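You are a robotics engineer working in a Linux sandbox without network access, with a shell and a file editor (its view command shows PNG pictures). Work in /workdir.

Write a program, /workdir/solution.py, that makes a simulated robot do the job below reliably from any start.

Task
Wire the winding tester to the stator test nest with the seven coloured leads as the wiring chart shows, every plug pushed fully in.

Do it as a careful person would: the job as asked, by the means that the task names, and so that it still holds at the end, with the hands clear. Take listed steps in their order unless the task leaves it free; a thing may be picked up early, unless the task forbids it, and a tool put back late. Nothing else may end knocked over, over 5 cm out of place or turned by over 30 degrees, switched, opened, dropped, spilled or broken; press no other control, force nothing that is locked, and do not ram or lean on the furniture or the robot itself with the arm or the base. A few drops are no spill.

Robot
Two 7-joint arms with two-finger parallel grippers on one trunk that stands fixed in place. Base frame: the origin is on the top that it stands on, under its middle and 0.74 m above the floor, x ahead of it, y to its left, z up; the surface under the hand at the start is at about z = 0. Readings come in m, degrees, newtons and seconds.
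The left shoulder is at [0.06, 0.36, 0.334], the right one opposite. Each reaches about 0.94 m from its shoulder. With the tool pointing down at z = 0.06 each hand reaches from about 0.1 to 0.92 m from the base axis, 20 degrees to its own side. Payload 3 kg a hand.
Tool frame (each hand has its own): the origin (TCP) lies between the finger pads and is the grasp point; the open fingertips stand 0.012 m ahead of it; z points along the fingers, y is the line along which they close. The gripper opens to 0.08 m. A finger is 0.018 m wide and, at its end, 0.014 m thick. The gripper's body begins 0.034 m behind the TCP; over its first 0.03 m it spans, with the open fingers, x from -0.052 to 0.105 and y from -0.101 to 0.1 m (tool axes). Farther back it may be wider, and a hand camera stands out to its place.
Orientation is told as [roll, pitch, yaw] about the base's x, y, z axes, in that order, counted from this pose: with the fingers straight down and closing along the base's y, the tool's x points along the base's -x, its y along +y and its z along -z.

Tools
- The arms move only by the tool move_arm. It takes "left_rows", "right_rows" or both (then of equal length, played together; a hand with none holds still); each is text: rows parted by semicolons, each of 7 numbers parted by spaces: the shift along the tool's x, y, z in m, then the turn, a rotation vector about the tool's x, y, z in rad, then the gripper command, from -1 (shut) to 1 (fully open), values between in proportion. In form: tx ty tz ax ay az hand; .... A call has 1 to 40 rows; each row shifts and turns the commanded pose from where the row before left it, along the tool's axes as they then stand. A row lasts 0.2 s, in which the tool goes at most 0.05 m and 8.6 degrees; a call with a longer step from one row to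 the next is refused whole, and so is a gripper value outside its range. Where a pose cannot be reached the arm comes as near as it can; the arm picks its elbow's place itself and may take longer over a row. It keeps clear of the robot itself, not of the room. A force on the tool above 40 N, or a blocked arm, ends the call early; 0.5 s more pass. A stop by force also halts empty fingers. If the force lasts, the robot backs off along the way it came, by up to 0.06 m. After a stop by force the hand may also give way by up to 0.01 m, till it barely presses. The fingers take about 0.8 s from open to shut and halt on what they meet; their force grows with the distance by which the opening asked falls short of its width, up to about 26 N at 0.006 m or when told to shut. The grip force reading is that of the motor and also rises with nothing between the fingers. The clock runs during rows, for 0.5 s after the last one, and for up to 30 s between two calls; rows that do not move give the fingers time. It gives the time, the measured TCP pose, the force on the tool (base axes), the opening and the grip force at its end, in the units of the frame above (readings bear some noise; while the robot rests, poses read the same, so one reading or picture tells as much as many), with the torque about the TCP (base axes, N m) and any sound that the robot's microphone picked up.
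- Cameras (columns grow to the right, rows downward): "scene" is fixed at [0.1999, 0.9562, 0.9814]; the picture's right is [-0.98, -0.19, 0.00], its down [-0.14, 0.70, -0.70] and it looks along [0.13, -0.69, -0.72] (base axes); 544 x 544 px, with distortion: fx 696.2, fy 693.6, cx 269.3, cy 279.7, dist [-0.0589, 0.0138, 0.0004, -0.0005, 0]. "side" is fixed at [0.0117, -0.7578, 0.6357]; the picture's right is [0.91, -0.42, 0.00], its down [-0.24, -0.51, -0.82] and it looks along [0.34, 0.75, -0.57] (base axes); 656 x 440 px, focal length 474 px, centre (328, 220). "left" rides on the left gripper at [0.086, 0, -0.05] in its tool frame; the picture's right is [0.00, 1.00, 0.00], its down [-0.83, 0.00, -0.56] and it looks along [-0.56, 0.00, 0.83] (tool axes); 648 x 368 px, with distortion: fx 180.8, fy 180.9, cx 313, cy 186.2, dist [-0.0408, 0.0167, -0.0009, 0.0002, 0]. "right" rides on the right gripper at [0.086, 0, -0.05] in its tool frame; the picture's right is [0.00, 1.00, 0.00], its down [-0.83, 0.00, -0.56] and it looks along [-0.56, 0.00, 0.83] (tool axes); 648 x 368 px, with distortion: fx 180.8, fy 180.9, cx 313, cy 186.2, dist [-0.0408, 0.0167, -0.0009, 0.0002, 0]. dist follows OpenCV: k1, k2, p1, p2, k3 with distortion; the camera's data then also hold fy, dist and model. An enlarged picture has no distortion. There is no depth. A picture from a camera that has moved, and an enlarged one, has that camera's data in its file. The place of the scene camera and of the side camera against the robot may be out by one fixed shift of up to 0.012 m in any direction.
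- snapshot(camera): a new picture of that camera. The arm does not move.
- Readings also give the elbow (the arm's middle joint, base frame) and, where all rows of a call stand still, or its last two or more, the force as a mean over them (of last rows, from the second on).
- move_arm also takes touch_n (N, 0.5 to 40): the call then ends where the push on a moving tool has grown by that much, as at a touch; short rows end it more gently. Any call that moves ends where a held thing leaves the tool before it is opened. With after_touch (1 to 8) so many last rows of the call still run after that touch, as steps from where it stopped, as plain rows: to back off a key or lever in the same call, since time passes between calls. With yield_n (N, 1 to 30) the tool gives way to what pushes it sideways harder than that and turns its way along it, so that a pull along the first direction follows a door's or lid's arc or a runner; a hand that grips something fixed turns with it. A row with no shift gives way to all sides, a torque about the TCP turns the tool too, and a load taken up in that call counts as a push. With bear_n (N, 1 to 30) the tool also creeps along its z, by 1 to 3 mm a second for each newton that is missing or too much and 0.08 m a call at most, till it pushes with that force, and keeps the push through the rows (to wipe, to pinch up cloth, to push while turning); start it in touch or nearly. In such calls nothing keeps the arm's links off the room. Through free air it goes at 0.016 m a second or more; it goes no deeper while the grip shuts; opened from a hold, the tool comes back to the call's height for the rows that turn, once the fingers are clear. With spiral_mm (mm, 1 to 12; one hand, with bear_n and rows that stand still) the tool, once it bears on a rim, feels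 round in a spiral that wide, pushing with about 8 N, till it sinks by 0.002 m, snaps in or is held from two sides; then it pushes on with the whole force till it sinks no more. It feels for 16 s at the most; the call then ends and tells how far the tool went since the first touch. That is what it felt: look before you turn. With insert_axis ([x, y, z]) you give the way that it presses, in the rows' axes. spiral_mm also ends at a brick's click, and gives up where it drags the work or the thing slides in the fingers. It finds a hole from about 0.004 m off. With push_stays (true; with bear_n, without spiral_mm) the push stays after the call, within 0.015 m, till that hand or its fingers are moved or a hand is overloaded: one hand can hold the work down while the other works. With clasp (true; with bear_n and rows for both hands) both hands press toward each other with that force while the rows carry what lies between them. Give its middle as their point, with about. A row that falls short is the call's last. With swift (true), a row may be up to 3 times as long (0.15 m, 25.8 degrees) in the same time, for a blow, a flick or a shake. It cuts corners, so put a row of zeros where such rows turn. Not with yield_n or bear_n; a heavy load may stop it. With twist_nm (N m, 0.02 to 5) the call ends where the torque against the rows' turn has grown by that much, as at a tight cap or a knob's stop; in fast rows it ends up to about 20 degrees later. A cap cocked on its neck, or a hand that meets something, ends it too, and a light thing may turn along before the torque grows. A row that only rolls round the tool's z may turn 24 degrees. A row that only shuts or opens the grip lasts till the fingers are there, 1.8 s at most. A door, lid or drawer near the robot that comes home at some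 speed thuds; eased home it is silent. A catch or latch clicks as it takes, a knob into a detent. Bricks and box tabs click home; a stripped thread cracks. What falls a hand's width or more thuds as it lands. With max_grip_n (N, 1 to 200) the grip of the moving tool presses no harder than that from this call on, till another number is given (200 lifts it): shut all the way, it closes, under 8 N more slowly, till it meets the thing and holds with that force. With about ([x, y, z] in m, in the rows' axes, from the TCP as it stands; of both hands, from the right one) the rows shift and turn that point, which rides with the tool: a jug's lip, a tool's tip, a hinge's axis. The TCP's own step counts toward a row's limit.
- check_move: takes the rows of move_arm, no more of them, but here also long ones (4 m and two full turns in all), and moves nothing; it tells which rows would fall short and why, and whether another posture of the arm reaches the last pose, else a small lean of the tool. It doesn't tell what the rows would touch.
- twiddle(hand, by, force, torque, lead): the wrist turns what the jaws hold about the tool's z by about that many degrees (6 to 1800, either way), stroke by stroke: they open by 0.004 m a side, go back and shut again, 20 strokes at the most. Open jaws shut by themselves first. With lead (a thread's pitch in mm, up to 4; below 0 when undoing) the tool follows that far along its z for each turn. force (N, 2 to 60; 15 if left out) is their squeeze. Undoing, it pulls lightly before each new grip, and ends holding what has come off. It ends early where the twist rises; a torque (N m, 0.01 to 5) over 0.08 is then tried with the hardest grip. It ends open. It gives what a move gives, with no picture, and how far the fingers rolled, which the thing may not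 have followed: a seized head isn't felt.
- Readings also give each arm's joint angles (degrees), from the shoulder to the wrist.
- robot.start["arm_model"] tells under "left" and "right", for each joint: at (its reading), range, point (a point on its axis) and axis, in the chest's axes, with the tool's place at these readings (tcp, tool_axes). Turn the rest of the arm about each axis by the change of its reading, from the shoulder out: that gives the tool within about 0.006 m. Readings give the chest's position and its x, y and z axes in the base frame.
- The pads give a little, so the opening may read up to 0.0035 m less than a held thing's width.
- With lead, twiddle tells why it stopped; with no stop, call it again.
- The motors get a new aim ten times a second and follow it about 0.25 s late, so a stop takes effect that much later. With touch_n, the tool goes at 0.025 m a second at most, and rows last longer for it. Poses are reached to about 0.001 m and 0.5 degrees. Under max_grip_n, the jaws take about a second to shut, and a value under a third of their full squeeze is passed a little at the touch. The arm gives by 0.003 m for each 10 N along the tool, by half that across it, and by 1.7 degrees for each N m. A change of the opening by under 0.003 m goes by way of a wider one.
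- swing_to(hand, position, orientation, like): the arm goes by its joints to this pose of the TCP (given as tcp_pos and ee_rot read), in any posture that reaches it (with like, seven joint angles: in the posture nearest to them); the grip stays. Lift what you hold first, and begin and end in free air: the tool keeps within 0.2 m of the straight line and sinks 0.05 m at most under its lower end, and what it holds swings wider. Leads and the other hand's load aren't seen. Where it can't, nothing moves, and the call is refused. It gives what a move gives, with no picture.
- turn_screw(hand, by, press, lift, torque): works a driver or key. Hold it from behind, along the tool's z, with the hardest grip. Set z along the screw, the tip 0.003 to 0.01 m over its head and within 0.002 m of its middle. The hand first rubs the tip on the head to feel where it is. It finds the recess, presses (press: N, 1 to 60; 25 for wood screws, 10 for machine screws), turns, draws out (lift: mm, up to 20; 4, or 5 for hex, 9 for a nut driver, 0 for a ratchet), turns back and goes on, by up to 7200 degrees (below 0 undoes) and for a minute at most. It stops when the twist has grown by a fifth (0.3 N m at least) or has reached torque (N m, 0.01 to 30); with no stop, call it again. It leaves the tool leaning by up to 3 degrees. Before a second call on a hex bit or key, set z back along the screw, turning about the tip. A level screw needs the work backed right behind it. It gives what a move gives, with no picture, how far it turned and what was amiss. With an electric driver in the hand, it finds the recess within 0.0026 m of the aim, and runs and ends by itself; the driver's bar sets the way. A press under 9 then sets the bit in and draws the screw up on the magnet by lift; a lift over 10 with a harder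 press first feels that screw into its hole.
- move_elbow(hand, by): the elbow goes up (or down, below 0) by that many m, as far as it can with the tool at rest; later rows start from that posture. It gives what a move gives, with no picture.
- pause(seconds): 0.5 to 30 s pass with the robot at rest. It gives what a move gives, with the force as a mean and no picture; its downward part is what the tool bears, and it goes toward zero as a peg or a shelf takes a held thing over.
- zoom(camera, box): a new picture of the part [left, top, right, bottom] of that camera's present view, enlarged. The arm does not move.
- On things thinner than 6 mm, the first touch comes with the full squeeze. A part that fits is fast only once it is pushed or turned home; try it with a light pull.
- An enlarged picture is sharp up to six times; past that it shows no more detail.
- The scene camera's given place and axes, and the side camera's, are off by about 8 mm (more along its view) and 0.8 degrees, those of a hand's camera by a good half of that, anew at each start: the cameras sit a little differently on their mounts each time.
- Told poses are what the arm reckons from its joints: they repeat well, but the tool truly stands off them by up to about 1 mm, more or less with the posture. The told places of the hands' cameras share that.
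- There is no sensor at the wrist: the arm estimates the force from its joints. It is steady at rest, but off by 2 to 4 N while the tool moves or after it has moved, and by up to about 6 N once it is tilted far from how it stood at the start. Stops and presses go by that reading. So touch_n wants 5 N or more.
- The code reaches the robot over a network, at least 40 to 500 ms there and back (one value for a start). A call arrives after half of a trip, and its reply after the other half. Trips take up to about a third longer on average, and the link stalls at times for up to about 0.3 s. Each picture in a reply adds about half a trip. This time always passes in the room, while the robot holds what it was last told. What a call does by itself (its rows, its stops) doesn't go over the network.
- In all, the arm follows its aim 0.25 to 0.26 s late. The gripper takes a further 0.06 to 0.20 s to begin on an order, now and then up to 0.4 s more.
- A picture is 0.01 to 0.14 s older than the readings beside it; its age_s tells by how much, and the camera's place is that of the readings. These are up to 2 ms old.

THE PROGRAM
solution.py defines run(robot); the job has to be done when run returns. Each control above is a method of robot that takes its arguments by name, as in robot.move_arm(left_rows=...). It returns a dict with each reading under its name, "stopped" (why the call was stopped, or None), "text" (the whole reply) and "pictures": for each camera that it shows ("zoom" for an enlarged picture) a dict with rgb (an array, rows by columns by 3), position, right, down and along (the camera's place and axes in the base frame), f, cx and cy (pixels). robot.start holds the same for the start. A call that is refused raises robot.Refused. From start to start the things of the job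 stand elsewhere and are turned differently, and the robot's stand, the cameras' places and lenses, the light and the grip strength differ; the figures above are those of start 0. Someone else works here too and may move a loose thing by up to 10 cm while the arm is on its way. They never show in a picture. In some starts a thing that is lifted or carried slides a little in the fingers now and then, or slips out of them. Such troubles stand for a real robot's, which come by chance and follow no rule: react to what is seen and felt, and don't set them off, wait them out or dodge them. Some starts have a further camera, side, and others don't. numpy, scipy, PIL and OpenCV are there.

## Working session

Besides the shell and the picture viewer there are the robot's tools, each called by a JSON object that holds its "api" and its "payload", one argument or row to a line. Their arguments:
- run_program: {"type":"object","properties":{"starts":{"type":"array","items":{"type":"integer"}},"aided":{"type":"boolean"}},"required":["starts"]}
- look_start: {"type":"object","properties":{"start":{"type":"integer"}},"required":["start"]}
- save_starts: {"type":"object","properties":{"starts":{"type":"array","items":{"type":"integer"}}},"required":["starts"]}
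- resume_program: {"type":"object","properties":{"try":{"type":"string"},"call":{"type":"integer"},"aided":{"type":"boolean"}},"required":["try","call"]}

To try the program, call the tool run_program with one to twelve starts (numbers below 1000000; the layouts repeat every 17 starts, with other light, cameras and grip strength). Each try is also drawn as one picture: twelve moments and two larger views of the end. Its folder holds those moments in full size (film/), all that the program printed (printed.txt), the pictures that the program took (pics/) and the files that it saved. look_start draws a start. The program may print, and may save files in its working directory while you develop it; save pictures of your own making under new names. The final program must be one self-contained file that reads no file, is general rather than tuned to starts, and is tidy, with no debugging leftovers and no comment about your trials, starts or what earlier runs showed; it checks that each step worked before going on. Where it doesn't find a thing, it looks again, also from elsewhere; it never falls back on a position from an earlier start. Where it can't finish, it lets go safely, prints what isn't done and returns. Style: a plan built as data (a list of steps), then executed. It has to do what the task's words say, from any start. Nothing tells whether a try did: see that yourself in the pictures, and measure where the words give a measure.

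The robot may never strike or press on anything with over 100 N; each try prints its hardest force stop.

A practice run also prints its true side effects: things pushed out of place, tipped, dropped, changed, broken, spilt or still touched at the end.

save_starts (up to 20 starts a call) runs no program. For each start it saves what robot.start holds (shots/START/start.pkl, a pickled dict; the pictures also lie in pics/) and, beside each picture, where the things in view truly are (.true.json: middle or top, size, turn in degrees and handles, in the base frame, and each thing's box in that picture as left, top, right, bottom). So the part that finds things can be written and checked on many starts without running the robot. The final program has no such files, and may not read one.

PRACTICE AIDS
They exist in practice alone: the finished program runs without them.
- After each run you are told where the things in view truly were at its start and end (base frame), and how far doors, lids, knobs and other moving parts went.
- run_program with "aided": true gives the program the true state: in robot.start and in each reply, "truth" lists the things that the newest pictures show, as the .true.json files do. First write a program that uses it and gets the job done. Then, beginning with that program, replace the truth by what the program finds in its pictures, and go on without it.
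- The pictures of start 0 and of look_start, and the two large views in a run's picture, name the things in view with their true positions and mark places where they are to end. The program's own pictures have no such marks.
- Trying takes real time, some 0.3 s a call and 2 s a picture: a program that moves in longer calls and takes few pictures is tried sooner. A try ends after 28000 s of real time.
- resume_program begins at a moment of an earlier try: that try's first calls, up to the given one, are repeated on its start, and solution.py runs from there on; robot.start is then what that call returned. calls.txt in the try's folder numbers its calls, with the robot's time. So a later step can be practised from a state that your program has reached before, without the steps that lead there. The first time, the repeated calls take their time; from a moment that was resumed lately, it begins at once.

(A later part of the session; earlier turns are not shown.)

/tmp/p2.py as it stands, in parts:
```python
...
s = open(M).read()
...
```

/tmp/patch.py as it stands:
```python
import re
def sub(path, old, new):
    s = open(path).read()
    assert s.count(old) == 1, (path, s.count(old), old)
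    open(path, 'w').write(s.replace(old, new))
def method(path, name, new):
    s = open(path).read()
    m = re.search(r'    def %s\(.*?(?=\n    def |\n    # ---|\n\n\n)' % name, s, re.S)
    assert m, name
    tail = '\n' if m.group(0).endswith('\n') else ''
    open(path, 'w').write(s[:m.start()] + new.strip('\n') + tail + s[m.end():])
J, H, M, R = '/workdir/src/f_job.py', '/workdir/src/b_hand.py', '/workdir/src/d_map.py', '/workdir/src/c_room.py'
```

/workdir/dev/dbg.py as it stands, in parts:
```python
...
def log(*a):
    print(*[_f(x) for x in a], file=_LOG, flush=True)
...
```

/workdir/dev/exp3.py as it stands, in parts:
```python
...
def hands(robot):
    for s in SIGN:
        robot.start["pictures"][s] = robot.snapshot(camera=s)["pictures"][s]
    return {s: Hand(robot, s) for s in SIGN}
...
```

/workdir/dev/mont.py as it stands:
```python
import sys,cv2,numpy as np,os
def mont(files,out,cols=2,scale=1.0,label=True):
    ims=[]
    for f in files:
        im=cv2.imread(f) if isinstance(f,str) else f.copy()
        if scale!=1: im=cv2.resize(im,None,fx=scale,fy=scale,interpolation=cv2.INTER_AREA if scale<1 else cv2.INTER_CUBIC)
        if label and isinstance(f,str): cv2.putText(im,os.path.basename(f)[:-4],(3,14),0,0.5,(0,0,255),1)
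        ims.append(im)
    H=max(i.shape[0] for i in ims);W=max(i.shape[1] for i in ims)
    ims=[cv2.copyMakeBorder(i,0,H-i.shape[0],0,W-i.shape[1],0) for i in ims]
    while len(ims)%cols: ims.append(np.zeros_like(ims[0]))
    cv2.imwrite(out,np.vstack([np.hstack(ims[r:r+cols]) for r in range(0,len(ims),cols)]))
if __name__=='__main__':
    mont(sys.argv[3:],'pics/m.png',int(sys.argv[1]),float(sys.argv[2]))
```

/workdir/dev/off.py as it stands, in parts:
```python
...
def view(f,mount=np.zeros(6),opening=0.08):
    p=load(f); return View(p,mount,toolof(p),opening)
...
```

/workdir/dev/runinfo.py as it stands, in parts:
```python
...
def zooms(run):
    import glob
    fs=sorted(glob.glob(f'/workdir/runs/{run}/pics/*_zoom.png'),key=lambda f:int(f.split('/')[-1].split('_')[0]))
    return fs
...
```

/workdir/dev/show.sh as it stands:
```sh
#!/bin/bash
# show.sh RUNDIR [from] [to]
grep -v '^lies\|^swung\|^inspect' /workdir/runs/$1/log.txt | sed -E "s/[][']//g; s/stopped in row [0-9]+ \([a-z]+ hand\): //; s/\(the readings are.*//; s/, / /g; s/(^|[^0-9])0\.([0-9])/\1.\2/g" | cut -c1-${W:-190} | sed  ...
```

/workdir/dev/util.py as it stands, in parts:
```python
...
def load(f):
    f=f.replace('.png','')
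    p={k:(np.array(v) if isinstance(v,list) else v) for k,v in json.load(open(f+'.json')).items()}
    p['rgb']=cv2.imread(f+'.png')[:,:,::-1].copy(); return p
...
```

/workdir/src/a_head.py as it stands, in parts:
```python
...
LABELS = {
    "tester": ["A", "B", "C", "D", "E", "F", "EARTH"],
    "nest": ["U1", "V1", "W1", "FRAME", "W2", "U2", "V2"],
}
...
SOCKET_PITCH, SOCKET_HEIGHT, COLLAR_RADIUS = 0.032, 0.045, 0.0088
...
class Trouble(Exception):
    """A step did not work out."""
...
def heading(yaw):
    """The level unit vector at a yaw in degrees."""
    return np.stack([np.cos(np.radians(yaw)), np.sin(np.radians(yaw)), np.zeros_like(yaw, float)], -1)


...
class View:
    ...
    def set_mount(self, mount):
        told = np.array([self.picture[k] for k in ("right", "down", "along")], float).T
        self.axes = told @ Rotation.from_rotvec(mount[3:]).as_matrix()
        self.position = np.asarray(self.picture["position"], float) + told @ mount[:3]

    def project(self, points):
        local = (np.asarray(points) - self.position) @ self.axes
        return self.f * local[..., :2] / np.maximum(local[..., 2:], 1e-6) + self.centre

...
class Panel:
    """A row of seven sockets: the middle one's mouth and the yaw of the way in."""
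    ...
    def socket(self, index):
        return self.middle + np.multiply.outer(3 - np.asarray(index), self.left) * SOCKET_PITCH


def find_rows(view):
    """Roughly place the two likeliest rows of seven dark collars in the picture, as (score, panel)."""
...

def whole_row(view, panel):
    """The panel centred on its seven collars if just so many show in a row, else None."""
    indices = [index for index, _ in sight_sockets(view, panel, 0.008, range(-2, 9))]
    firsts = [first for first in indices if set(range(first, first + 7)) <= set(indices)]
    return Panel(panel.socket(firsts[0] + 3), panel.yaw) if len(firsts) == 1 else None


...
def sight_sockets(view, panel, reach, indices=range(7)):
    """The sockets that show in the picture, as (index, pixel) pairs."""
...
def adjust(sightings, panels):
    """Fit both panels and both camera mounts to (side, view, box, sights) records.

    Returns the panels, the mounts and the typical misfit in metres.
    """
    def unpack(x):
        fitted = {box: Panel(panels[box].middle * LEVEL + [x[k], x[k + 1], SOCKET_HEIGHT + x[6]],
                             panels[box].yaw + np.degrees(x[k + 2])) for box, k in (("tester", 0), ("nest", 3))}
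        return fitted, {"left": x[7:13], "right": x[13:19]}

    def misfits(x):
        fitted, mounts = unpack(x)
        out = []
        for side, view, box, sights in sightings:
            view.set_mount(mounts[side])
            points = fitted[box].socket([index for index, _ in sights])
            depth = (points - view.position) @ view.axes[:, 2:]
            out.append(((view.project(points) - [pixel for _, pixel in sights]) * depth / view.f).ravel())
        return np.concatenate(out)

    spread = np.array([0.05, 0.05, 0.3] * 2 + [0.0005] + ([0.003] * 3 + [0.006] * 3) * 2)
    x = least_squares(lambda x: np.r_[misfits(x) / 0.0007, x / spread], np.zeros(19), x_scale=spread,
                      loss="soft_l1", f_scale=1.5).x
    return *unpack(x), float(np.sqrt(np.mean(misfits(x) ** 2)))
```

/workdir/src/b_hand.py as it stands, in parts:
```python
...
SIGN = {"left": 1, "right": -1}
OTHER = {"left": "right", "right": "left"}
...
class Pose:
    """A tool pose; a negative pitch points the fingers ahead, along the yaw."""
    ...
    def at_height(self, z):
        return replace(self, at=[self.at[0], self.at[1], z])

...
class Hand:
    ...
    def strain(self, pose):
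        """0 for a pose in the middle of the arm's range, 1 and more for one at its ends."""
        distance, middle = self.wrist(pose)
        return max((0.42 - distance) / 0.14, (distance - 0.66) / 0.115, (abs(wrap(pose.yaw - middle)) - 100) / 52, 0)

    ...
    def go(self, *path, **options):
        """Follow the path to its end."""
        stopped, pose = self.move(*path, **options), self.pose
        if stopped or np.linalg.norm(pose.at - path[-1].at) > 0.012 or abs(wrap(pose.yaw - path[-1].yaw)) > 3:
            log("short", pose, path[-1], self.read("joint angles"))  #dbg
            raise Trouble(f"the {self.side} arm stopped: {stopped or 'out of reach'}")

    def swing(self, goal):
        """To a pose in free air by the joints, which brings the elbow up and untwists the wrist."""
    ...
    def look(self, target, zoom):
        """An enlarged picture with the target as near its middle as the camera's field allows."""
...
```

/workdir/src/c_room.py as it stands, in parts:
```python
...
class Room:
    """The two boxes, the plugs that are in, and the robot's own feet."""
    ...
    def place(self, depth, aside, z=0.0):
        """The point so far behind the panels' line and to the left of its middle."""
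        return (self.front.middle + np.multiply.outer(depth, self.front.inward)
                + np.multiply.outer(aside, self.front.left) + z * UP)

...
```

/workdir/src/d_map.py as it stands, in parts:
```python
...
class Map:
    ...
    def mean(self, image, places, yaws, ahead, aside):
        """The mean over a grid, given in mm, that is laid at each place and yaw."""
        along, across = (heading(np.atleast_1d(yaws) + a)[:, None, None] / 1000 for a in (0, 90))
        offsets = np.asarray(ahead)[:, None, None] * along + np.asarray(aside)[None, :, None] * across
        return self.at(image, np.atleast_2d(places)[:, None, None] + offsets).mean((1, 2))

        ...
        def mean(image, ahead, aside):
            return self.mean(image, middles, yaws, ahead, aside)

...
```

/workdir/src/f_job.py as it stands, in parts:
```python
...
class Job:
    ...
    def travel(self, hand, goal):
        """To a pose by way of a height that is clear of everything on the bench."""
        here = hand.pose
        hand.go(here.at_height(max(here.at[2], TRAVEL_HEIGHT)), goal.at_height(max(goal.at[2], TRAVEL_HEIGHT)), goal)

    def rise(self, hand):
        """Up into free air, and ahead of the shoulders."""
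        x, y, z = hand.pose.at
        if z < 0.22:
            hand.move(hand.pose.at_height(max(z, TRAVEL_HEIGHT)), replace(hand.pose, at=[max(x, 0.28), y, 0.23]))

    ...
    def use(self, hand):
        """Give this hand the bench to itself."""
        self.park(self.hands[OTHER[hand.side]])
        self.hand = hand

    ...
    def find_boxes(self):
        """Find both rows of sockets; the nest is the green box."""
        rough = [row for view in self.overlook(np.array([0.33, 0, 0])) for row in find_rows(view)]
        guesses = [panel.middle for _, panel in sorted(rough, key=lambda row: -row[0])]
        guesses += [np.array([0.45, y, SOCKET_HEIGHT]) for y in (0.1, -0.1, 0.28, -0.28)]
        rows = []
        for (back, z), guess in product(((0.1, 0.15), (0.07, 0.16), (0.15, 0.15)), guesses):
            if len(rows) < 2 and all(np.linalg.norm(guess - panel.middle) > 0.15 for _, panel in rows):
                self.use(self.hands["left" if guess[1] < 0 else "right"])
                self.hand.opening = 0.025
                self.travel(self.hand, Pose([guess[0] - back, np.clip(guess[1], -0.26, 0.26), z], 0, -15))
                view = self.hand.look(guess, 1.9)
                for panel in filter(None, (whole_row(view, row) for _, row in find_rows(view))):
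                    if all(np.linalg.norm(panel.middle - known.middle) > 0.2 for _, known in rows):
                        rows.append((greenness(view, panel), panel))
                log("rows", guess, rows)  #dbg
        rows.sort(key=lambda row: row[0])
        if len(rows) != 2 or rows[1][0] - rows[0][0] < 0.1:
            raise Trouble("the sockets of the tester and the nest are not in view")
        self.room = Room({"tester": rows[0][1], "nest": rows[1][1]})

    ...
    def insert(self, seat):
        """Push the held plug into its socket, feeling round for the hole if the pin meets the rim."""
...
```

```bash
cd /workdir; cp solution.py keep/v018.py; cp -r src keep/src018; W=420 dev/show.sh 018_start28; echo; W=330 dev/show.sh 018_start12; for s in 22 30 27 17 19 20 21 24 25 26; do W=330 dev/show.sh 018_start$s | grep '^boxes'; done
```

```text
rows .444 .04 .045 
rows .442 .038 .045 
rows .444 -.2 .045 .334 Panel(.444 -.24 .045 y1.50)
rows .45 .1 .045 .334 Panel(.444 -.24 .045 y1.50) .09 Panel(.4443 .052 .045 y3.00)
boxes {tester: Panel(.4466 .0404 .045 y.27) nest: Panel(.4473 -.2394 .045 y-.01)} {left: .0023 .0023 -.0044 -.0025 -.0019 -.001 right: -.0131 .0035 -.012 .0097 .0245 -.0014} .0018 rt3 rt6 rn1 rt6 rt6 rn2 rt5 rn3 ln4 ln5 ln5 lt1 ln2 lt5
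TROUBLE the pictures of the sockets do not agree
boxes {tester: Panel(.4439 .0425 .0448 y.66) nest: Panel(.4432 -.2375 .0448 y-.43)} {left: .0046 .0011 .0096 -.0091 -.0278 .0004 right: -.0161 .0016 -.0096 .0064 .0447 -.0063} .0015 ln4 ln5 lt1 ln4 lt1 ln2 lt4 rt2 rt7 rt6 rt6 rn2 rt5 rn3
TROUBLE the pictures of the sockets do not agree
boxes {tester: Panel(.445 .0411 .0448 y.35) nest: Panel(.4457 -.2389 .0448 y.17)} {left: .0019 .0019 -.0005 -.0028 -.0061 -.0028 right: -.0186 .0026 -.0093 .008 .0485 -.0056} .0023 rt2 rt6 rt6 rt6 rn2 rt5 rn4 ln4 ln5 lt1 ln4 lt1 ln2 lt5
TROUBLE the pictures of the sockets do not agree
boxes {tester: Panel(.4444 .0424 .0448 y.65) nest: Panel(.4447 -.2376 .0448 y.03)} {left: .0048 .0022 .0054 -.0042 -.0225 -.0039 right: -.017 .0029 -.0092 .0105 .0476 -.0075} .0019 ln4 ln5 lt1 ln4 lt2 ln2 lt5 rt2 rt6 rt6 rt6 rn2 rt5 rn3
TROUBLE the pictures of the sockets do not agree
boxes {tester: Panel(.444 .0421 .0449 y.65) nest: Panel(.4446 -.2381 .0449 y-.02)} {left: .0034 .0012 .007 -.008 -.0211 -.0035 right: -.0174 .0014 -.0089 .0042 .0484 -.0073} .0018 rt2 rt7 rt6 rt6 rn2 rt5 rn3 ln4 ln5 lt1 ln4 lt1 ln2 lt5
TROUBLE the pictures of the sockets do not agree

rows .45 .134 .045 .0533 Panel(.442 .146 .045 y-1.50)
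rows .446 -.136 .045 .0533 Panel(.442 .146 .045 y-1.50) .3202 Panel(.45 -.146 .045 y.00)
boxes {tester: Panel(.4461 .1405 .0447 y.25) nest: Panel(.4465 -.1396 .0447 y.07)} {left: .0158 .0006 .0068 .0081 -.0404 .0084 right: -.0039 .0007 .0071 -.0057 -.0043 -.0049} .001 ln3 ln5 ln7 lt2 ln5 lt4 ln3 rt4 rn3 rt7 rn2 rt7 rn2 rt5 rn7 rt2 rn7
TROUBLE the pictures of the sockets do not agree
boxes {tester: Panel(.4461 .1406 .0449 y.15) nest: Panel(.4463 -.1394 .0449 y.12)} {left: .0156 .0005 .0064 .0084 -.0391 .0087 right: -.0033 .0006 .0069 -.0065 -.0063 -.0044} .0011 rt3 rn3 rt5 rn2 rt7 rn2 rt5 rn7 rt2 rn7 ln3 ln5 ln7 lt2 ln5 lt4 ln3
TROUBLE the pictures of the sockets do not agree
boxes {tester: Panel(.4454 .1404 .0447 y.01) nest: Panel(.4458 -.139 .0447 y.16)} {left: .0163 .0001 .0074 .0073 -.0416 .0089 right: -.0038 .0006 .0071 -.0062 -.0048 -.0058} .001 ln3 ln5 ln7 lt2 ln5 lt4 ln3 rt3 rn3 rt6 rn2 rt7 rn2 rt5 rn7 rt2 rn7
TROUBLE the pictures of the sockets do not agree
boxes {tester: Panel(.4455 .1401 .0444 y.03) nest: Panel(.4455 -.1401 .0444 y.00)} {left: .0149 .0006 .0063 .011 -.039 .0103 right: -.003 .001 .0055 -.004 -.0049 -.0034} .0011 rt3 rn3 rt5 rn2 rt7 rn2 rt5 rn7 rt2 rn7 ln3 ln5 ln7 lt2 ln5 lt4 ln3
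TROUBLE the pictures of the sockets do not agree
short Pose(.3384 -.0879 .136 y8.8 p-14.9 r.1) Pose(.3239 -.0683 .15 y29.2 p-15.0 r.0) 163.7 -98.2 -85.7 129.5 -106.8 106.2 118.6
TROUBLE the left arm stopped: out of reach
boxes {tester: Panel(.4471 -.0595 .045 y-.11) nest: Panel(.4404 -.3403 .045 y-5.46)} {left: .0043 .0087 .0049 -.0013 -.0017 .0041 right: -.0082 -.001 -.0046 .0067 .0168 .001} .001 lt4 lt7 ln1 lt7 ln2 lt7 lt5 rt7 rt6 rt7 rn1
boxes {tester: Panel(.4486 .2404 .0447 y-.15) nest: Panel(.4481 -.0397 .0447 y-.03)} {left: .002 .0002 .0008 .0006 -.0071 -.0023 right: .0049 -.0041 -.0056 .0043 -.0073 .0044} .0003 lt1 ln4 ln7 ln7 lt7 ln7 lt7 ln5 rt5 rn4 rt7 rn5 rt5 rn5 rt2 rn7 rn7
boxes {tester: Panel(.4478 .2402 .0449 y-.01) nest: Panel(.4476 -.0399 .0449 y-.03)} {left: .0026 -.0057 -.0052 .005 -.0054 .0019 right: -.0006 .0013 -.0001 .003 .0006 .0003} .0002 lt1 ln4 ln7 ln7 lt7 ln7 lt7 ln5 rt4 rn4 rt6 rn5 rt5 rn5 rt2 rn7 rn7
boxes {tester: Panel(.4477 .0898 .0448 y-.01) nest: Panel(.4477 -.19 .0448 y-.02)} {left: -.003 .004 .0033 -.0027 .0001 -.0026 right: -.0024 .0006 -.0013 .0019 .0054 .0008} .0002 lt3 ln5 lt4 ln5 lt4 ln7 lt6 ln4 lt7 ln1 rt4 rn1 rt7 rn1 rt7 rn1 rt7 rn7 rt4 rn7
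boxes {tester: Panel(.448 .0401 .0449 y-.00) nest: Panel(.448 -.2399 .0449 y-.01)} {left: .003 -.003 .0043 .0111 -.0006 .005 right: -.0029 -.0012 -.0043 .006 .002 .0043} .0002 lt4 ln4 lt5 ln7 lt5 ln5 lt7 ln2 lt7 rt4 rn1 rt7 rn1 rt6 rt7 rn7 rt5 rn7
boxes {tester: Panel(.4487 .1398 .0447 y-.06) nest: Panel(.4483 -.1402 .0447 y-.04)} {left: -.0009 -.0049 -.0091 .001 .0021 .0134 right: -.003 .0027 .0026 -.0036 -.009 -.0138} .0002 ln3 ln5 ln7 ln5 lt5 ln3 rt4 rn3 rt5 rn2 rt7 rn2 rt5 rn7 rt2 rn7
boxes {tester: Panel(.4485 .14 .045 y-.07) nest: Panel(.4482 -.1399 .045 y-.10)} {left: .0022 .0002 -.0032 .0007 -.0061 .0026 right: .0027 -.0043 -.0044 .0041 .0014 .0045} .0002 lt3 ln4 lt2 ln6 lt2 ln7 lt7 ln5 lt7 ln3 rt4 rn3 rt7 rn2 rt7 rn2 rt5 rn7 rt3 rn7
boxes {tester: Panel(.448 .1393 .045 y-.01) nest: Panel(.4478 -.1407 .045 y-.09)} {left: .004 .0017 -.0031 -.0003 -.0083 .0071 right: -.0034 .0022 -.0026 .005 .0013 .0018} .0002 lt3 ln3 lt2 ln4 lt2 ln7 lt6 ln5 lt7 ln3 rt4 rn3 rt5 rn2 rt7 rn2 rt5 rn7 rt3 rn7
boxes {tester: Panel(.4477 .1407 .0452 y.11) nest: Panel(.4483 -.1395 .0452 y.05)} {left: .0008 -.0007 .0043 -.0034 .0005 -.0053 right: -.0002 .0006 -.0084 .0074 -.0021 -.0064} .0003 lt3 ln4 lt2 ln6 lt2 ln7 lt7 ln5 lt7 ln3 rt4 rn3 rt7 rn2 rt7 rn3 rt5 rn7 rt3 rn7
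boxes {tester: Panel(.4477 .0401 .0453 y.12) nest: Panel(.4482 -.2401 .0453 y.09)} {left: .0021 -.0007 -.0035 .0023 -.0052 .0002 right: .0002 -.0008 .009 -.0047 .002 .0045} .0002 lt4 ln4 lt5 ln6 lt5 ln5 lt7 ln2 lt7 rt3 rn1 rt7 rt7 rt7 rn7 rt4 rn7
```

```bash
cd /workdir; cat dev/runinfo.py dev/util.py; head -20 runs/018_start28/looks.txt | cut -c1-150; ls runs/018_start28/pics | head -30; for s in 28 12 22 20; do python3 - <<E
import json,glob
for n in ('left','right'):
    f=sorted(glob.glob('/workdir/runs/018_start$s/pics/*%s.json'%n))[0]
    d=json.load(open(f)); print($s,n,{k:v for k,v in d.items() if k in('f','fy','cx','cy','dist','model','age_s','size','width')})
E
done
```

```text
import re,ast,numpy as np
def info(run,G):
    l=[x for x in open(f'/workdir/runs/{run}/log.txt') if x.startswith('boxes')][-1]
    n=[float(x) for x in re.findall(r'-?\d+\.\d+(?:e-?\d+)?',l)]
    room=G['Room']({'tester':G['Panel'](np.array(n[0:3]),n[3]),'nest':G['Panel'](np.array(n[4:7]),n[7])})
    return room,{'left':np.array(n[8:14]),'right':np.array(n[14:20])}
def zooms(run):
    import glob
    fs=sorted(glob.glob(f'/workdir/runs/{run}/pics/*_zoom.png'),key=lambda f:int(f.split('/')[-1].split('_')[0]))
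    return fs
def side_of(f,G):
    import json
    return json.load(open(f[:-4]+'.json'))
import json,cv2,numpy as np,sys
sys.path.insert(0,'/workdir/dev')
from base import *
from mont import mont
def load(f):
    f=f.replace('.png','')
    p={k:(np.array(v) if isinstance(v,list) else v) for k,v in json.load(open(f+'.json')).items()}
    p['rgb']=cv2.imread(f+'.png')[:,:,::-1].copy(); return p
def ortho(pic,o,u,v,nu,nv,res):
    a,b=np.meshgrid(np.arange(nu)*res,np.arange(nv)*res)
    P=np.array(o)+a[...,None]*np.array(u)+b[...,None]*np.array(v)
    uv=project(pic,P).astype(np.float32)
    return cv2.remap(pic['rgb'],uv[...,0],uv[...,1],cv2.INTER_CUBIC)
def grid(im,step):
    im=im[:,:,::-1].copy(); o=im.copy()
    o[::step]=(0,255,255); o[:,::step]=(0,255,255)
    return cv2.addWeighted(im,.75,o,.25,0)
['chart_picture', 'left', [0.3797, 0.0509, 0.2504], 0.1, -39.9, 0.1, 0.08, [0.6, 0.1, 0.2]]
['overlook', 'left', [0.33, 0.2099, 0.3103], 0.1, 19.7, 0.2, 0.08, [0.285, 0.2099, 0.0]]
['overlook', 'right', [0.3295, -0.2097, 0.3096], -0.1, 19.6, -0.2, 0.08, [0.2845, -0.2097, 0.0]]
['find_boxes', 'right', [0.3431, 0.0404, 0.1512], -0.1, -14.6, 0.2, 0.0246, [0.444, 0.04, 0.045]]
['find_boxes', 'right', [0.3418, 0.0379, 0.1495], -0.1, -15.0, -0.2, 0.0246, [0.442, 0.038, 0.045]]
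['find_boxes', 'left', [0.3435, -0.1993, 0.1467], -0.4, -15.0, 0.4, 0.0254, [0.444, -0.2, 0.045]]
['find_boxes', 'right', [0.3506, 0.0977, 0.1466], 0.0, -15.0, -0.1, 0.0246, [0.45, 0.1, 0.045]]
['calibrate', 'right', [0.3483, 0.0629, 0.1904], 2.3, 24.8, 0.0, 0.0246, [0.4379, 0.0659, 0.045]]
['calibrate', 'right', [0.3338, -0.0292, 0.1503], 42.3, -14.9, 0.1, 0.0246, [0.4379, 0.0659, 0.045]]
['calibrate', 'right', [0.3381, 0.0622, 0.13], 2.1, -14.7, -0.4, 0.0246, [0.4379, 0.0659, 0.045]]
['calibrate', 'right', [0.3181, 0.0305, 0.1494], -27.9, -15.2, 0.5, 0.0246, [0.4418, -0.0341, 0.045]]
['calibrate', 'right', [0.3457, -0.1377, 0.1604], 2.2, -9.7, 0.2, 0.0246, [0.4457, -0.134, 0.045]]
['calibrate', 'left', [0.357, -0.1025, 0.1861], 2.7, 25.1, 0.5, 0.0254, [0.4444, -0.1002, 0.045]]
['calibrate', 'left', [0.3343, -0.0141, 0.1503], -37.7, -15.2, -0.1, 0.0254, [0.4444, -0.1002, 0.045]]
['calibrate', 'left', [0.3446, -0.1045, 0.1286], 2.6, -14.5, 0.0, 0.0254, [0.4444, -0.1002, 0.045]]
['calibrate', 'left', [0.322, -0.0746, 0.1505], 32.3, -15.3, -0.2, 0.0254, [0.4405, -0.0003, 0.045]]
['calibrate', 'left', [0.3374, 0.096, 0.1607], 1.9, -10.1, -0.1, 0.0254, [0.4366, 0.0996, 0.045]]
['calibrate', 'left', [0.3538, -0.104, 0.1892], 2.3, 25.3, 0.4, 0.0254, [0.4444, -0.1002, 0.045]]
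['calibrate', 'left', [0.3335, -0.0145, 0.1501], -37.6, -15.4, -0.1, 0.0254, [0.4444, -0.1002, 0.045]]
['calibrate', 'left', [0.3448, -0.1045, 0.1289], 2.3, -14.7, 0.3, 0.0254, [0.4444, -0.1002, 0.045]]
000_left.json
000_left.png
000_right.json
000_right.png
000_scene.json
000_scene.png
000_side.json
000_side.png
002_zoom.json
002_zoom.png
006_zoom.json
006_zoom.png
008_zoom.json
008_zoom.png
012_zoom.json
012_zoom.png
014_zoom.json
014_zoom.png
020_zoom.json
020_zoom.png
025_zoom.json
025_zoom.png
028_zoom.json
028_zoom.png
030_zoom.json
030_zoom.png
032_zoom.json
032_zoom.png
035_zoom.json
035_zoom.png
28 left {'f': 180.8, 'cx': 313.0, 'cy': 186.2, 'fy': 180.9, 'dist': [-0.0408, 0.0167, -0.0009, 0.0002, 0], 'model': 'radial', 'age_s': 0.086}
28 right {'f': 180.8, 'cx': 313.0, 'cy': 186.2, 'fy': 180.9, 'dist': [-0.0408, 0.0167, -0.0009, 0.0002, 0], 'model': 'radial', 'age_s': 0.085}
12 left {'f': 180.8, 'cx': 313.0, 'cy': 186.2, 'fy': 180.9, 'dist': [-0.0408, 0.0167, -0.0009, 0.0002, 0], 'model': 'radial', 'age_s': 0.02}
12 right {'f': 180.8, 'cx': 313.0, 'cy': 186.2, 'fy': 180.9, 'dist': [-0.0408, 0.0167, -0.0009, 0.0002, 0], 'model': 'radial', 'age_s': 0.041}
22 left {'f': 180.8, 'cx': 313.0, 'cy': 186.2, 'fy': 180.9, 'dist': [-0.0408, 0.0167, -0.0009, 0.0002, 0], 'model': 'radial', 'age_s': 0.072}
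22 right {'f': 180.8, 'cx': 313.0, 'cy': 186.2, 'fy': 180.9, 'dist': [-0.0408, 0.0167, -0.0009, 0.0002, 0], 'model': 'radial', 'age_s': 0.088}
20 left {'f': 180.8, 'cx': 313.0, 'cy': 186.2, 'fy': 180.9, 'dist': [-0.0408, 0.0167, -0.0009, 0.0002, 0], 'model': 'radial', 'age_s': 0.034}
20 right {'f': 180.8, 'cx': 313.0, 'cy': 186.2, 'fy': 180.9, 'dist': [-0.0408, 0.0167, -0.0009, 0.0002, 0], 'model': 'radial', 'age_s': 0.029}
```

```bash
cd /workdir; cat > dev/cal.py <<'E'
import sys,ast; sys.path.insert(0,'/workdir/dev')
from off import *
import runinfo
def cal_views(run,n=10):
    fs=runinfo.zooms(run); ls=[ast.literal_eval(l) for l in open(f'/workdir/runs/{run}/looks.txt')]
    out=[]
    for f,l in zip(fs,ls):
        if l[0]=='calibrate': out.append((l[1],view(f,opening=l[6]),f,l))
    return out[:n]
def true_panels(shift):
    return {'tester':Panel(np.array([0.448,0.14+shift,0.045]),0.),'nest':Panel(np.array([0.448,-0.14+shift,0.045]),0.)}
if __name__=='__main__':
    run,shift,n=sys.argv[1],float(sys.argv[2]),int(sys.argv[3])
    P=true_panels(shift); ims=[]
    for side,v,f,l in cal_views(run,n):
        im=np.ascontiguousarray(v.picture['rgb'][:,:,::-1]); txt=''
        for box,p in P.items():
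            s=sight_sockets(v,p,0.012)
            for k in range(7): cv2.drawMarker(im,tuple(int(round(x)) for x in np.clip(v.project(p.socket(k)),-999,999)),(0,255,255),cv2.MARKER_CROSS,7)
            for k,px in s:
                cv2.circle(im,tuple(int(round(x)) for x in px),3,(0,0,255),1)
            if s: txt+=' %s %s'%(box[0],np.round(np.mean([px-v.project(p.socket(k)) for k,px in s],0),1))+str(len(s))
        print(f[-12:],side,l[2:6],v.f,v.picture['cx'],v.picture['cy'],v.rgb.shape[:2],v.picture.get('age_s'),txt); ims.append(cv2.resize(im,(486,276)))
    while len(ims)%3: ims.append(ims[0]*0)
    cv2.imwrite('/workdir/pics/m.png',np.vstack([np.hstack(ims[i:i+3]) for i in range(0,len(ims),3)]))
E
python3 dev/cal.py 018_start28 -0.1 10
```

```text
028_zoom.png right [[0.3483, 0.0629, 0.1904], 2.3, 24.8, 0.0] 352.5 324.1 26.1 (372, 648) 0.086  n [ 28.3 -10.2]1
030_zoom.png right [[0.3338, -0.0292, 0.1503], 42.3, -14.9, 0.1] 352.2 324.1 107.8 (372, 648) 0.09  t [12.4 -5.7]7
032_zoom.png right [[0.3381, 0.0622, 0.13], 2.1, -14.7, -0.4] 352.2 322.1 109.9 (372, 648) 0.096  t [13.3 -6.5]7
035_zoom.png right [[0.3181, 0.0305, 0.1494], -27.9, -15.2, 0.5] 352.2 324.1 109.9 (372, 648) 0.093  t [ 3.6 -5.2]7 n [-5.7 -0.5]5
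037_zoom.png right [[0.3457, -0.1377, 0.1604], 2.2, -9.7, 0.2] 352.1 324.1 131.7 (372, 648) 0.076  t [-1.8 -5.3]5 n [15.7 -4.1]5
042_zoom.png left [[0.357, -0.1025, 0.1861], 2.7, 25.1, 0.5] 352.5 330.1 28.1 (372, 648) 0.076  t [-7.1 -8.7]4 n [ 2.4 -8.1]4
045_zoom.png left [[0.3343, -0.0141, 0.1503], -37.7, -15.2, -0.1] 352.2 326.1 111.9 (372, 648) 0.09  t [-6.9 -6.3]5 n [-0.  -5.6]5
047_zoom.png left [[0.3446, -0.1045, 0.1286], 2.6, -14.5, 0.0] 352.2 326.1 109.9 (372, 648) 0.086  t [-7.9 -6.3]6 n [ 1.5 -6.8]5
049_zoom.png left [[0.322, -0.0746, 0.1505], 32.3, -15.3, -0.2] 352.2 326.1 113.9 (372, 648) 0.093  t [-2.7 -5.2]5 n [ 3.9 -5.5]2
052_zoom.png left [[0.3374, 0.096, 0.1607], 1.9, -10.1, -0.1] 352.1 324.1 135.8 (372, 648) 0.082  t [-1.1 -6. ]7
```

View /workdir/pics/m.png

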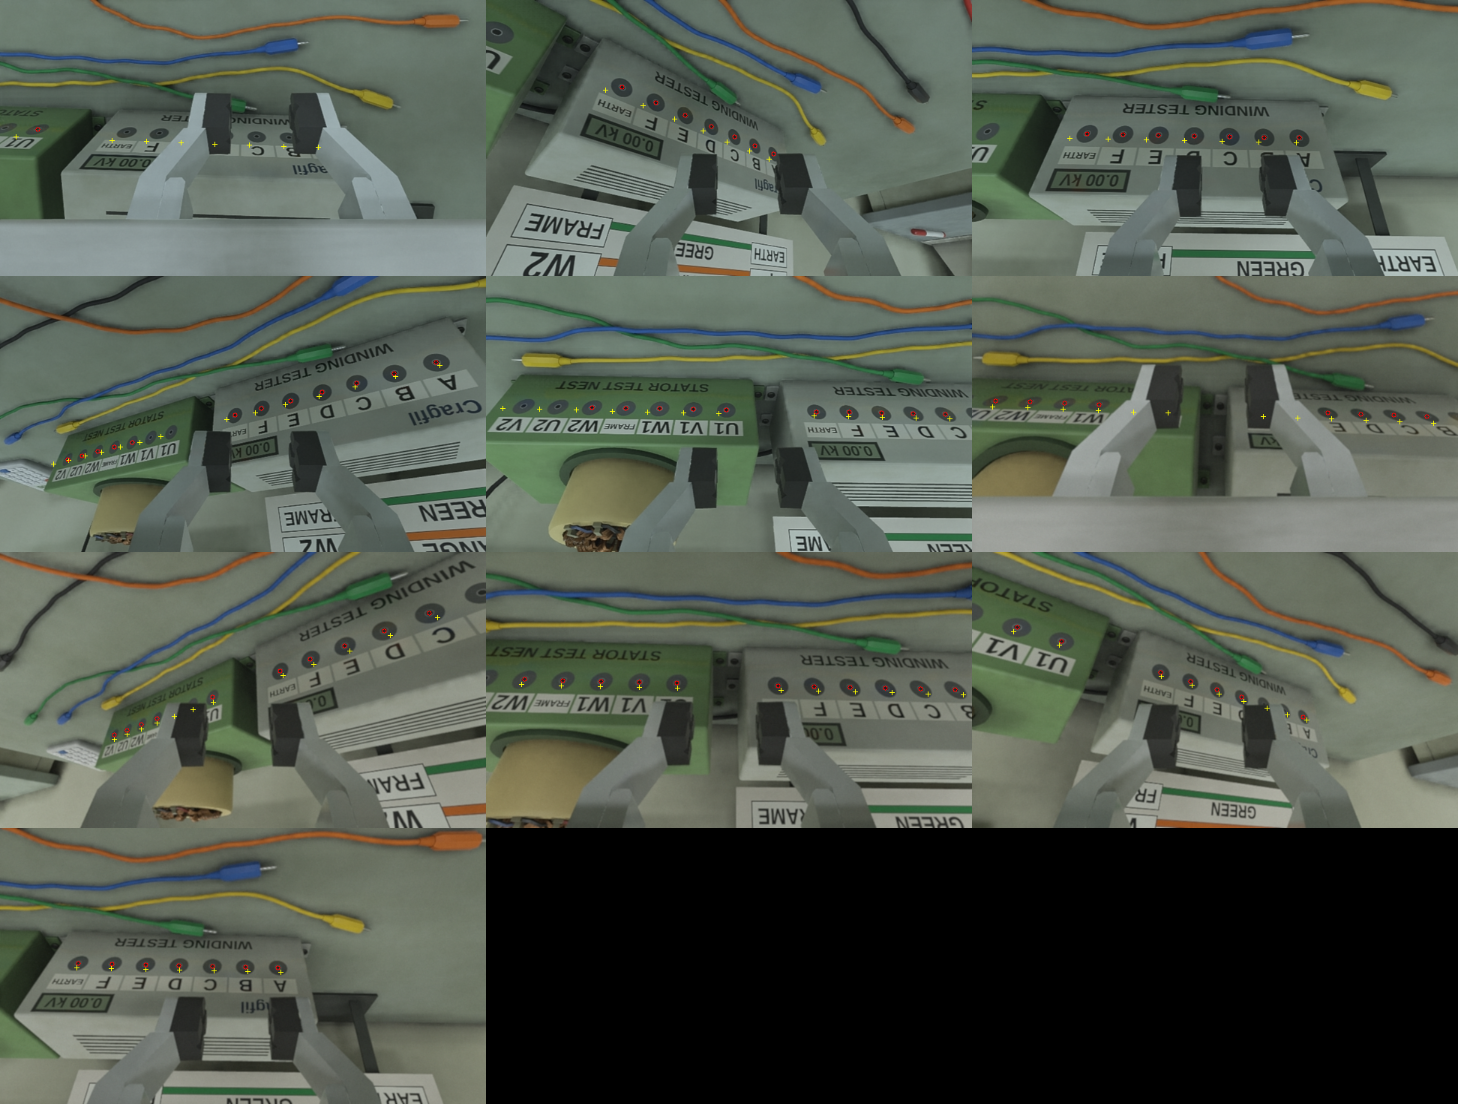

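```bash
cd /workdir; cat > /tmp/p1.py <<'E'
import sys; sys.path.insert(0,'/tmp')
from patch import *
A='/workdir/src/a_head.py'
sub(A,'''def whole_row(view, panel):
    """The panel centred on its seven collars if just so many show in a row, else None."""
    indices = [index for index, _ in sight_sockets(view, panel, 0.008, range(-2, 9))]
    firsts = [first for first in indices if set(range(first, first + 7)) <= set(indices)]
    return Panel(panel.socket(firsts[0] + 3), panel.yaw) if len(firsts) == 1 else None
''','''def whole_rows(view):
    """The rows in the picture that show just seven collars, as (panel, sights)."""
    for _, panel in find_rows(view):
        pixels = dict(sight_sockets(view, panel, 0.012, range(-2, 9)))
        firsts = [first for first in pixels if all(first + k in pixels for k in range(7))]
        if len(firsts) == 1:
            yield Panel(panel.socket(firsts[0] + 3), panel.yaw), [(k, pixels[firsts[0] + k]) for k in range(7)]
''')
sub(A,"([0.003] * 3 + [0.006] * 3) * 2","[0.003, 0.003, 0.006, 0.006, 0.006, 0.006] * 2")
sub(J,'''                for panel in filter(None, (whole_row(view, row) for _, row in find_rows(view))):
''','''                for panel, _ in whole_rows(view):
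''')
method(J,'calibrate','''
    def view_sockets(self, hand):
        """Pictures of the sockets within easy reach from several sides, then one of each whole row."""
        room, views = self.room, []
        self.use(hand)
        self.rise(hand)
        hand.swing(Pose([0.35, 0.1 * hand.sign, 0.31], 0, 10))
        hand.opening = 0.025
        aside = np.clip(room.aside(np.array([0.45, -0.1 * hand.sign, 0])), -0.16, 0.16)
        stations = [(room.place(0, aside + along * hand.sign, SOCKET_HEIGHT), *stance) for along, *stance in (
            (0, 0, 25, 0.09, 0.19), (0, -40, -15, 0.14, 0.15), (0, 0, -15, 0.1, 0.13), (0.1, 30, -15, 0.14, 0.15))]
        stations += [(panel.middle, 0, 0, 0.07 + 0.004 * self.setbacks, 0.155)
                     for panel in sorted(room.panels.values(), key=lambda panel: hand.sign * panel.middle[1])]
        for target, yaw, pitch, back, z in stations:
            yaw = room.front.yaw + yaw * hand.sign
            pose = Pose(target - back * heading(yaw), yaw, pitch).at_height(z)
            if hand.strain(pose) < 0.9:
                hand.go(pose) if views else self.travel(hand, pose)
                views.append((hand.side, hand.look(target, 2.0)))
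        return views

    def calibrate(self):
        """Place the sockets and the hand cameras exactly, starting from the rows that show whole."""
        views = [view for hand in (self.hand, self.hands[OTHER[self.hand.side]]) for view in self.view_sockets(hand)]
        panels = self.room.panels
        sightings = [(side, view, box, sights) for side, view in views for row, sights in whole_rows(view)
                     for box in panels if np.linalg.norm(row.middle - panels[box].middle) < 0.06]
        for reach in (0.007, 0.003, None):
            log("sighted", " ".join(s[0][0] + s[2][0] + str(len(s[3])) for s in sightings))  #dbg
            if {record[k] for record in sightings if len(record[3]) == 7 for k in (0, 2)} != {*SIGN, *LABELS}:
                raise Trouble("the sockets do not show in the pictures")
            panels, mounts, misfit = adjust(sightings, panels)
            sightings = reach and [(side, view, box, sights) for (side, view), box in product(views, panels)
                                   if (sights := sight_sockets(view, panels[box], reach))]
        log("boxes", panels, mounts, misfit)  #dbg
        if misfit > 0.0006:
            raise Trouble("the pictures of the sockets do not agree")
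        self.room = Room(panels)
        for side, hand in self.hands.items():
            hand.mount = mounts[side]
''')
sub(A,'''        fitted, mounts = unpack(x)
        out = []
''','''        fitted, mounts = unpack(x)
        out = []
''')
E
python3 /tmp/p1.py
cat > /tmp/t.py <<'E'
import sys; sys.path.insert(0,'/workdir/dev')
from cal import *
import re
for s in (28,12,22,30,27,17,19,20,21,24,25,26):
    run='018_start%d'%s
    l=[x for x in open(f'/workdir/runs/{run}/log.txt') if x.startswith('rows')][-1]
    n=sorted((float(a),np.array(eval(b)),float(c)) for a,b,c in re.findall(r"\[(-?[\d.]+), 'Panel\((\[.*?\]) y(-?[\d.]+)\)",l))
    panels={'tester':Panel(n[0][1],n[0][2]),'nest':Panel(n[1][1],n[1][2])}
    views=[(a,b) for a,b,_,_ in cal_views(run,10)]; t=time.time()
    sightings = [(side, view, box, sights) for side, view in views for row, sights in whole_rows(view)
                     for box in panels if np.linalg.norm(row.middle - panels[box].middle) < 0.06]
    print(s,end=' ')
    for reach in (0.007,0.003,None):
        if reach!=0.003: print(" ".join(s[0][0] + s[2][0] + str(len(s[3])) for s in sightings),end=' | ')
        panels, mounts, misfit = adjust(sightings, panels)
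        for side,v in views: v.set_mount(mounts[side])
        sightings = reach and [(side, view, box, sights) for (side, view), box in product(views, panels)
                                   if (sights := sight_sockets(view, panels[box], reach))]
    print('\n   ',[(p.middle,round(p.yaw,2)) for p in panels.values()],mounts['left'],mounts['right'],round(misfit,5),round(time.time()-t,1))
E
python3 /tmp/t.py | sed 's/array//g; s/np.float64//g'
```

```text
28 rt7 rn7 rt7 rn7 lt7 | rt4 rn1 rt6 rn1 rt7 rn1 rt7 rn7 rt5 rn7 lt4 ln4 lt5 ln5 lt6 ln5 lt6 ln2 lt7 | 
    [(([0.4482, 0.0402, 0.0452]), (0.02)), (([ 0.4485, -0.2399,  0.0452]), (-0.02))] [ 0.0018  0.0038 -0.0058  0.0007  0.0009 -0.0011] [-0.0056  0.0012 -0.0146 -0.0017 -0.0048  0.0035] 0.00027 3.5
12 ln7 lt7 lt7 rt7 rt7 rn7 rn7 | lt3 ln3 lt2 ln6 lt2 ln7 lt7 ln5 lt7 ln3 rt4 rn3 rt6 rn2 rt7 rn2 rt5 rn7 rt2 rn7 | 
    [(([0.4473, 0.1401, 0.0449]), (0.09)), (([ 0.4477, -0.14  ,  0.0449]), (-0.02))] [ 0.0052 -0.0024  0.0004 -0.0034  0.0041  0.0027] [-0.0048  0.0019  0.0073 -0.0045 -0.0024 -0.0058] 0.00034 3.3
22 lt7 lt7 lt7 rt7 rt7 rt7 rn7 | lt4 ln3 lt7 ln5 lt7 ln2 lt7 lt5 rt3 rn2 rt7 rn1 rt7 rn1 rt7 rn7 | 
    [(([ 0.4475, -0.0587,  0.045 ]), (-0.02)), (([ 0.4475, -0.3388,  0.045 ]), (0.07))] [ 0.0066  0.0061  0.006  -0.0133 -0.0075  0.0038] [-0.0018 -0.0033 -0.0068 -0.0018 -0.0055  0.0001] 0.00025 2.6
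30 ln7 ln7 lt7 ln7 lt7 rt7 rn7 rn7 | lt1 ln4 ln7 ln7 lt7 ln7 lt7 ln5 rt5 rn4 rt7 rn5 rt5 rn5 rt2 rn7 rn7 | 
    [(([0.4486, 0.2404, 0.0448]), (-0.15)), (([ 0.4481, -0.0397,  0.0448]), (-0.03))] [ 0.002   0.0002  0.0008  0.0006 -0.007  -0.0023] [ 0.0049 -0.0041 -0.0057  0.0043 -0.0074  0.0044] 0.00029 2.8
27 ln7 ln7 ln7 lt7 lt7 rn7 rn7 | lt1 ln4 ln7 ln7 lt7 ln7 lt7 ln5 rt4 rn4 rt6 rn5 rt5 rn5 rt2 rn7 rn7 | 
    [(([0.4478, 0.2402, 0.0449]), (-0.0)), (([ 0.4476, -0.0399,  0.0449]), (-0.03))] [ 0.0026 -0.0056 -0.0052  0.0051 -0.0054  0.0019] [-0.0006  0.0013 -0.0001  0.003   0.0006  0.0003] 0.00018 2.7
17 ln7 lt7 rt7 rt7 rt7 rn7 rn7 | lt3 ln6 lt4 ln5 lt4 ln7 lt6 ln4 lt7 ln1 rt4 rn1 rt7 rn1 rt7 rn1 rt7 rn7 rt4 rn7 | 
    [(([0.4477, 0.0898, 0.0448]), (-0.01)), (([ 0.4477, -0.19  ,  0.0448]), (-0.02))] [-0.003   0.004   0.0034 -0.0027  0.0001 -0.0026] [-0.0024  0.0006 -0.0013  0.002   0.0054  0.0008] 0.00021 2.7
19 ln7 lt7 lt7 rt7 rt7 rt7 rn7 rn7 | lt4 ln4 lt5 ln7 lt5 ln5 lt7 ln2 lt7 rt4 rn1 rt7 rn1 rt7 rt7 rn7 rt5 rn7 | 
    [(([0.448 , 0.0401, 0.0449]), (-0.0)), (([ 0.448 , -0.2399,  0.0449]), (-0.01))] [ 0.0029 -0.003   0.0043  0.011  -0.0006  0.005 ] [-0.0028 -0.0012 -0.0043  0.0061  0.0019  0.0043] 0.00018 2.9
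20 ln7 ln7 lt7 lt7 rt7 rn7 rn7 | lt3 ln3 lt2 ln6 lt2 ln7 lt7 ln6 lt7 ln3 rt4 rn3 rt5 rn2 rt7 rn2 rt5 rn7 rt2 rn7 | 
    [(([0.4485, 0.14  , 0.0448]), (-0.08)), (([ 0.4481, -0.1399,  0.0448]), (-0.07))] [-0.0002 -0.0041 -0.0091  0.004   0.0001  0.0138] [-0.0026  0.0026  0.0025 -0.0036 -0.0096 -0.0138] 0.00022 2.9
21 ln7 lt7 lt7 rt7 rt7 rn7 rn7 | lt3 ln3 lt2 ln6 lt2 ln7 lt7 ln5 lt7 ln3 rt4 rn3 rt7 rn2 rt7 rn2 rt5 rn7 rt3 rn7 | 
    [(([0.4485, 0.14  , 0.045 ]), (-0.07)), (([ 0.4482, -0.1399,  0.045 ]), (-0.12))] [ 0.0022  0.0003 -0.0032  0.0009 -0.006   0.0026] [ 0.0027 -0.0043 -0.0044  0.0042  0.0014  0.0044] 0.00019 3.0
24 ln7 lt7 lt7 rt7 rn7 rn7 | lt3 ln3 lt2 ln4 lt2 ln7 lt6 ln5 lt7 ln3 rt4 rn3 rt4 rn2 rt7 rn2 rt5 rn7 rt3 rn7 | 
    [(([0.448 , 0.1393, 0.045 ]), (-0.01)), (([ 0.4478, -0.1407,  0.045 ]), (-0.09))] [ 0.004   0.0017 -0.0032 -0.0002 -0.0083  0.0071] [-0.0034  0.0022 -0.0027  0.005   0.0013  0.0018] 0.0002 3.2
25 ln7 lt7 lt7 rt7 rt7 rn7 rn7 | lt3 ln4 lt2 ln6 lt2 ln7 lt7 ln5 lt7 ln3 rt4 rn3 rt7 rn2 rt7 rn3 rt5 rn7 rt3 rn7 | 
    [(([0.4477, 0.1407, 0.0452]), (0.11)), (([ 0.4483, -0.1395,  0.0452]), (0.05))] [ 0.0008 -0.0007  0.0043 -0.0035  0.0005 -0.0053] [-0.0002  0.0006 -0.0084  0.0075 -0.0021 -0.0064] 0.00026 3.7
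26 lt7 lt7 rt7 rt7 rn7 rt7 rn7 | lt4 ln4 lt5 ln6 lt5 ln5 lt7 ln2 lt7 rt3 rn1 rt7 rt7 rt7 rn7 rt4 rn7 | 
    [(([0.4477, 0.0401, 0.0453]), (0.12)), (([ 0.4482, -0.2401,  0.0453]), (0.09))] [ 0.0021 -0.0007 -0.0035  0.0024 -0.0052  0.0002] [ 0.0002 -0.0008  0.009  -0.0048  0.002   0.0045] 0.00016 3.8
```

```bash
cd /workdir; for s in 30 27 17 19 20 21 24 25 26; do echo "--- $s: shifts $(grep -c '^shift' runs/018_start$s/log.txt) spirals $(grep -c '^spiral' runs/018_start$s/log.txt) press $(grep -c '^press' runs/018_start$s/log.txt) hooks $(grep '^shed' runs/018_start$s/log.txt | awk '$3!=0' | wc -l) cannot $(grep -c '^cannot' runs/018_start$s/log.txt)"; W=170 dev/show.sh 018_start$s 1 2000| grep -n 'TROUBLE'; done; head -3 runs/018_start17/calls.txt | cut -c1-200
```

```text
--- 30: shifts 14 spirals 1 press 0 hooks 0 cannot 15
143:TROUBLE the left arm stopped: out of reach
163:TROUBLE the left arm stopped: out of reach
--- 27: shifts 16 spirals 1 press 4 hooks 5 cannot 32
101:TROUBLE the right arm stopped: out of reach
128:TROUBLE the left arm stopped: out of reach
175:TROUBLE the blue plug does not go fully into socket W1
246:TROUBLE the right arm stopped: out of reach
--- 17: shifts 25 spirals 3 press 3 hooks 4 cannot 3
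25:TROUBLE the fingers missed the black lead
166:TROUBLE the black plug does not go into socket V2
228:TROUBLE the white lead is not in view
230:TROUBLE the white lead is not in view
232:TROUBLE the white lead is not in view
234:TROUBLE neither hand can get at the white lead
236:TROUBLE the white lead is not in view
238:TROUBLE the left arm stopped: the force on the tool passed its limit at 44 N 
240:TROUBLE the left arm stopped: the force on the tool passed its limit at 53 N 
242:TROUBLE the left arm stopped: the force on the tool passed its limit at 46 N 
244:TROUBLE the left arm stopped: the force on the tool passed its limit at 57 N 
246:TROUBLE the left arm stopped: the force on the tool passed its limit at 56 N 
258:TROUBLE the fingers missed the white lead
--- 19: shifts 22 spirals 2 press 3 hooks 12 cannot 1
65:TROUBLE the left arm stopped: the force on the tool changed by as much as was asked; the commanded pose now lies on the rows line as far along as the tool got
73:TROUBLE the left arm stopped: the force on the tool changed by as much as was asked; the commanded pose now lies on the rows line as far along as the tool got
81:TROUBLE the left arm stopped: the force on the tool changed by as much as was asked; the commanded pose now lies on the rows line as far along as the tool got
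167:TROUBLE the black lead does not come to lie where its plug can be gripped
190:TROUBLE the right arm stopped: out of reach
--- 20: shifts 6 spirals 1 press 2 hooks 0 cannot 0
--- 21: shifts 17 spirals 2 press 3 hooks 6 cannot 0
113:TROUBLE the right arm stopped: the force on the tool changed by as much as was asked; the commanded pose now lies on the rows line as far along as the tool got
121:TROUBLE the right arm stopped: the force on the tool changed by as much as was asked; the commanded pose now lies on the rows line as far along as the tool got
--- 24: shifts 14 spirals 0 press 1 hooks 0 cannot 0
42:TROUBLE the fingers came down on something
--- 25: shifts 8 spirals 1 press 3 hooks 0 cannot 0
23:TROUBLE the orange lead is out of the hands reach
59:TROUBLE the left arm stopped: the force on the tool changed by as much as was asked; the commanded pose now lies on the rows line as far along as the tool got
--- 26: shifts 32 spirals 1 press 3 hooks 5 cannot 5
60:TROUBLE the orange lead is no longer there
64:TROUBLE the orange lead is no longer there
139:TROUBLE the blue lead does not come to lie where its plug can be gripped
1 2.5 s move_arm
2 2.8 s zoom
3 4.9 s move_arm
```

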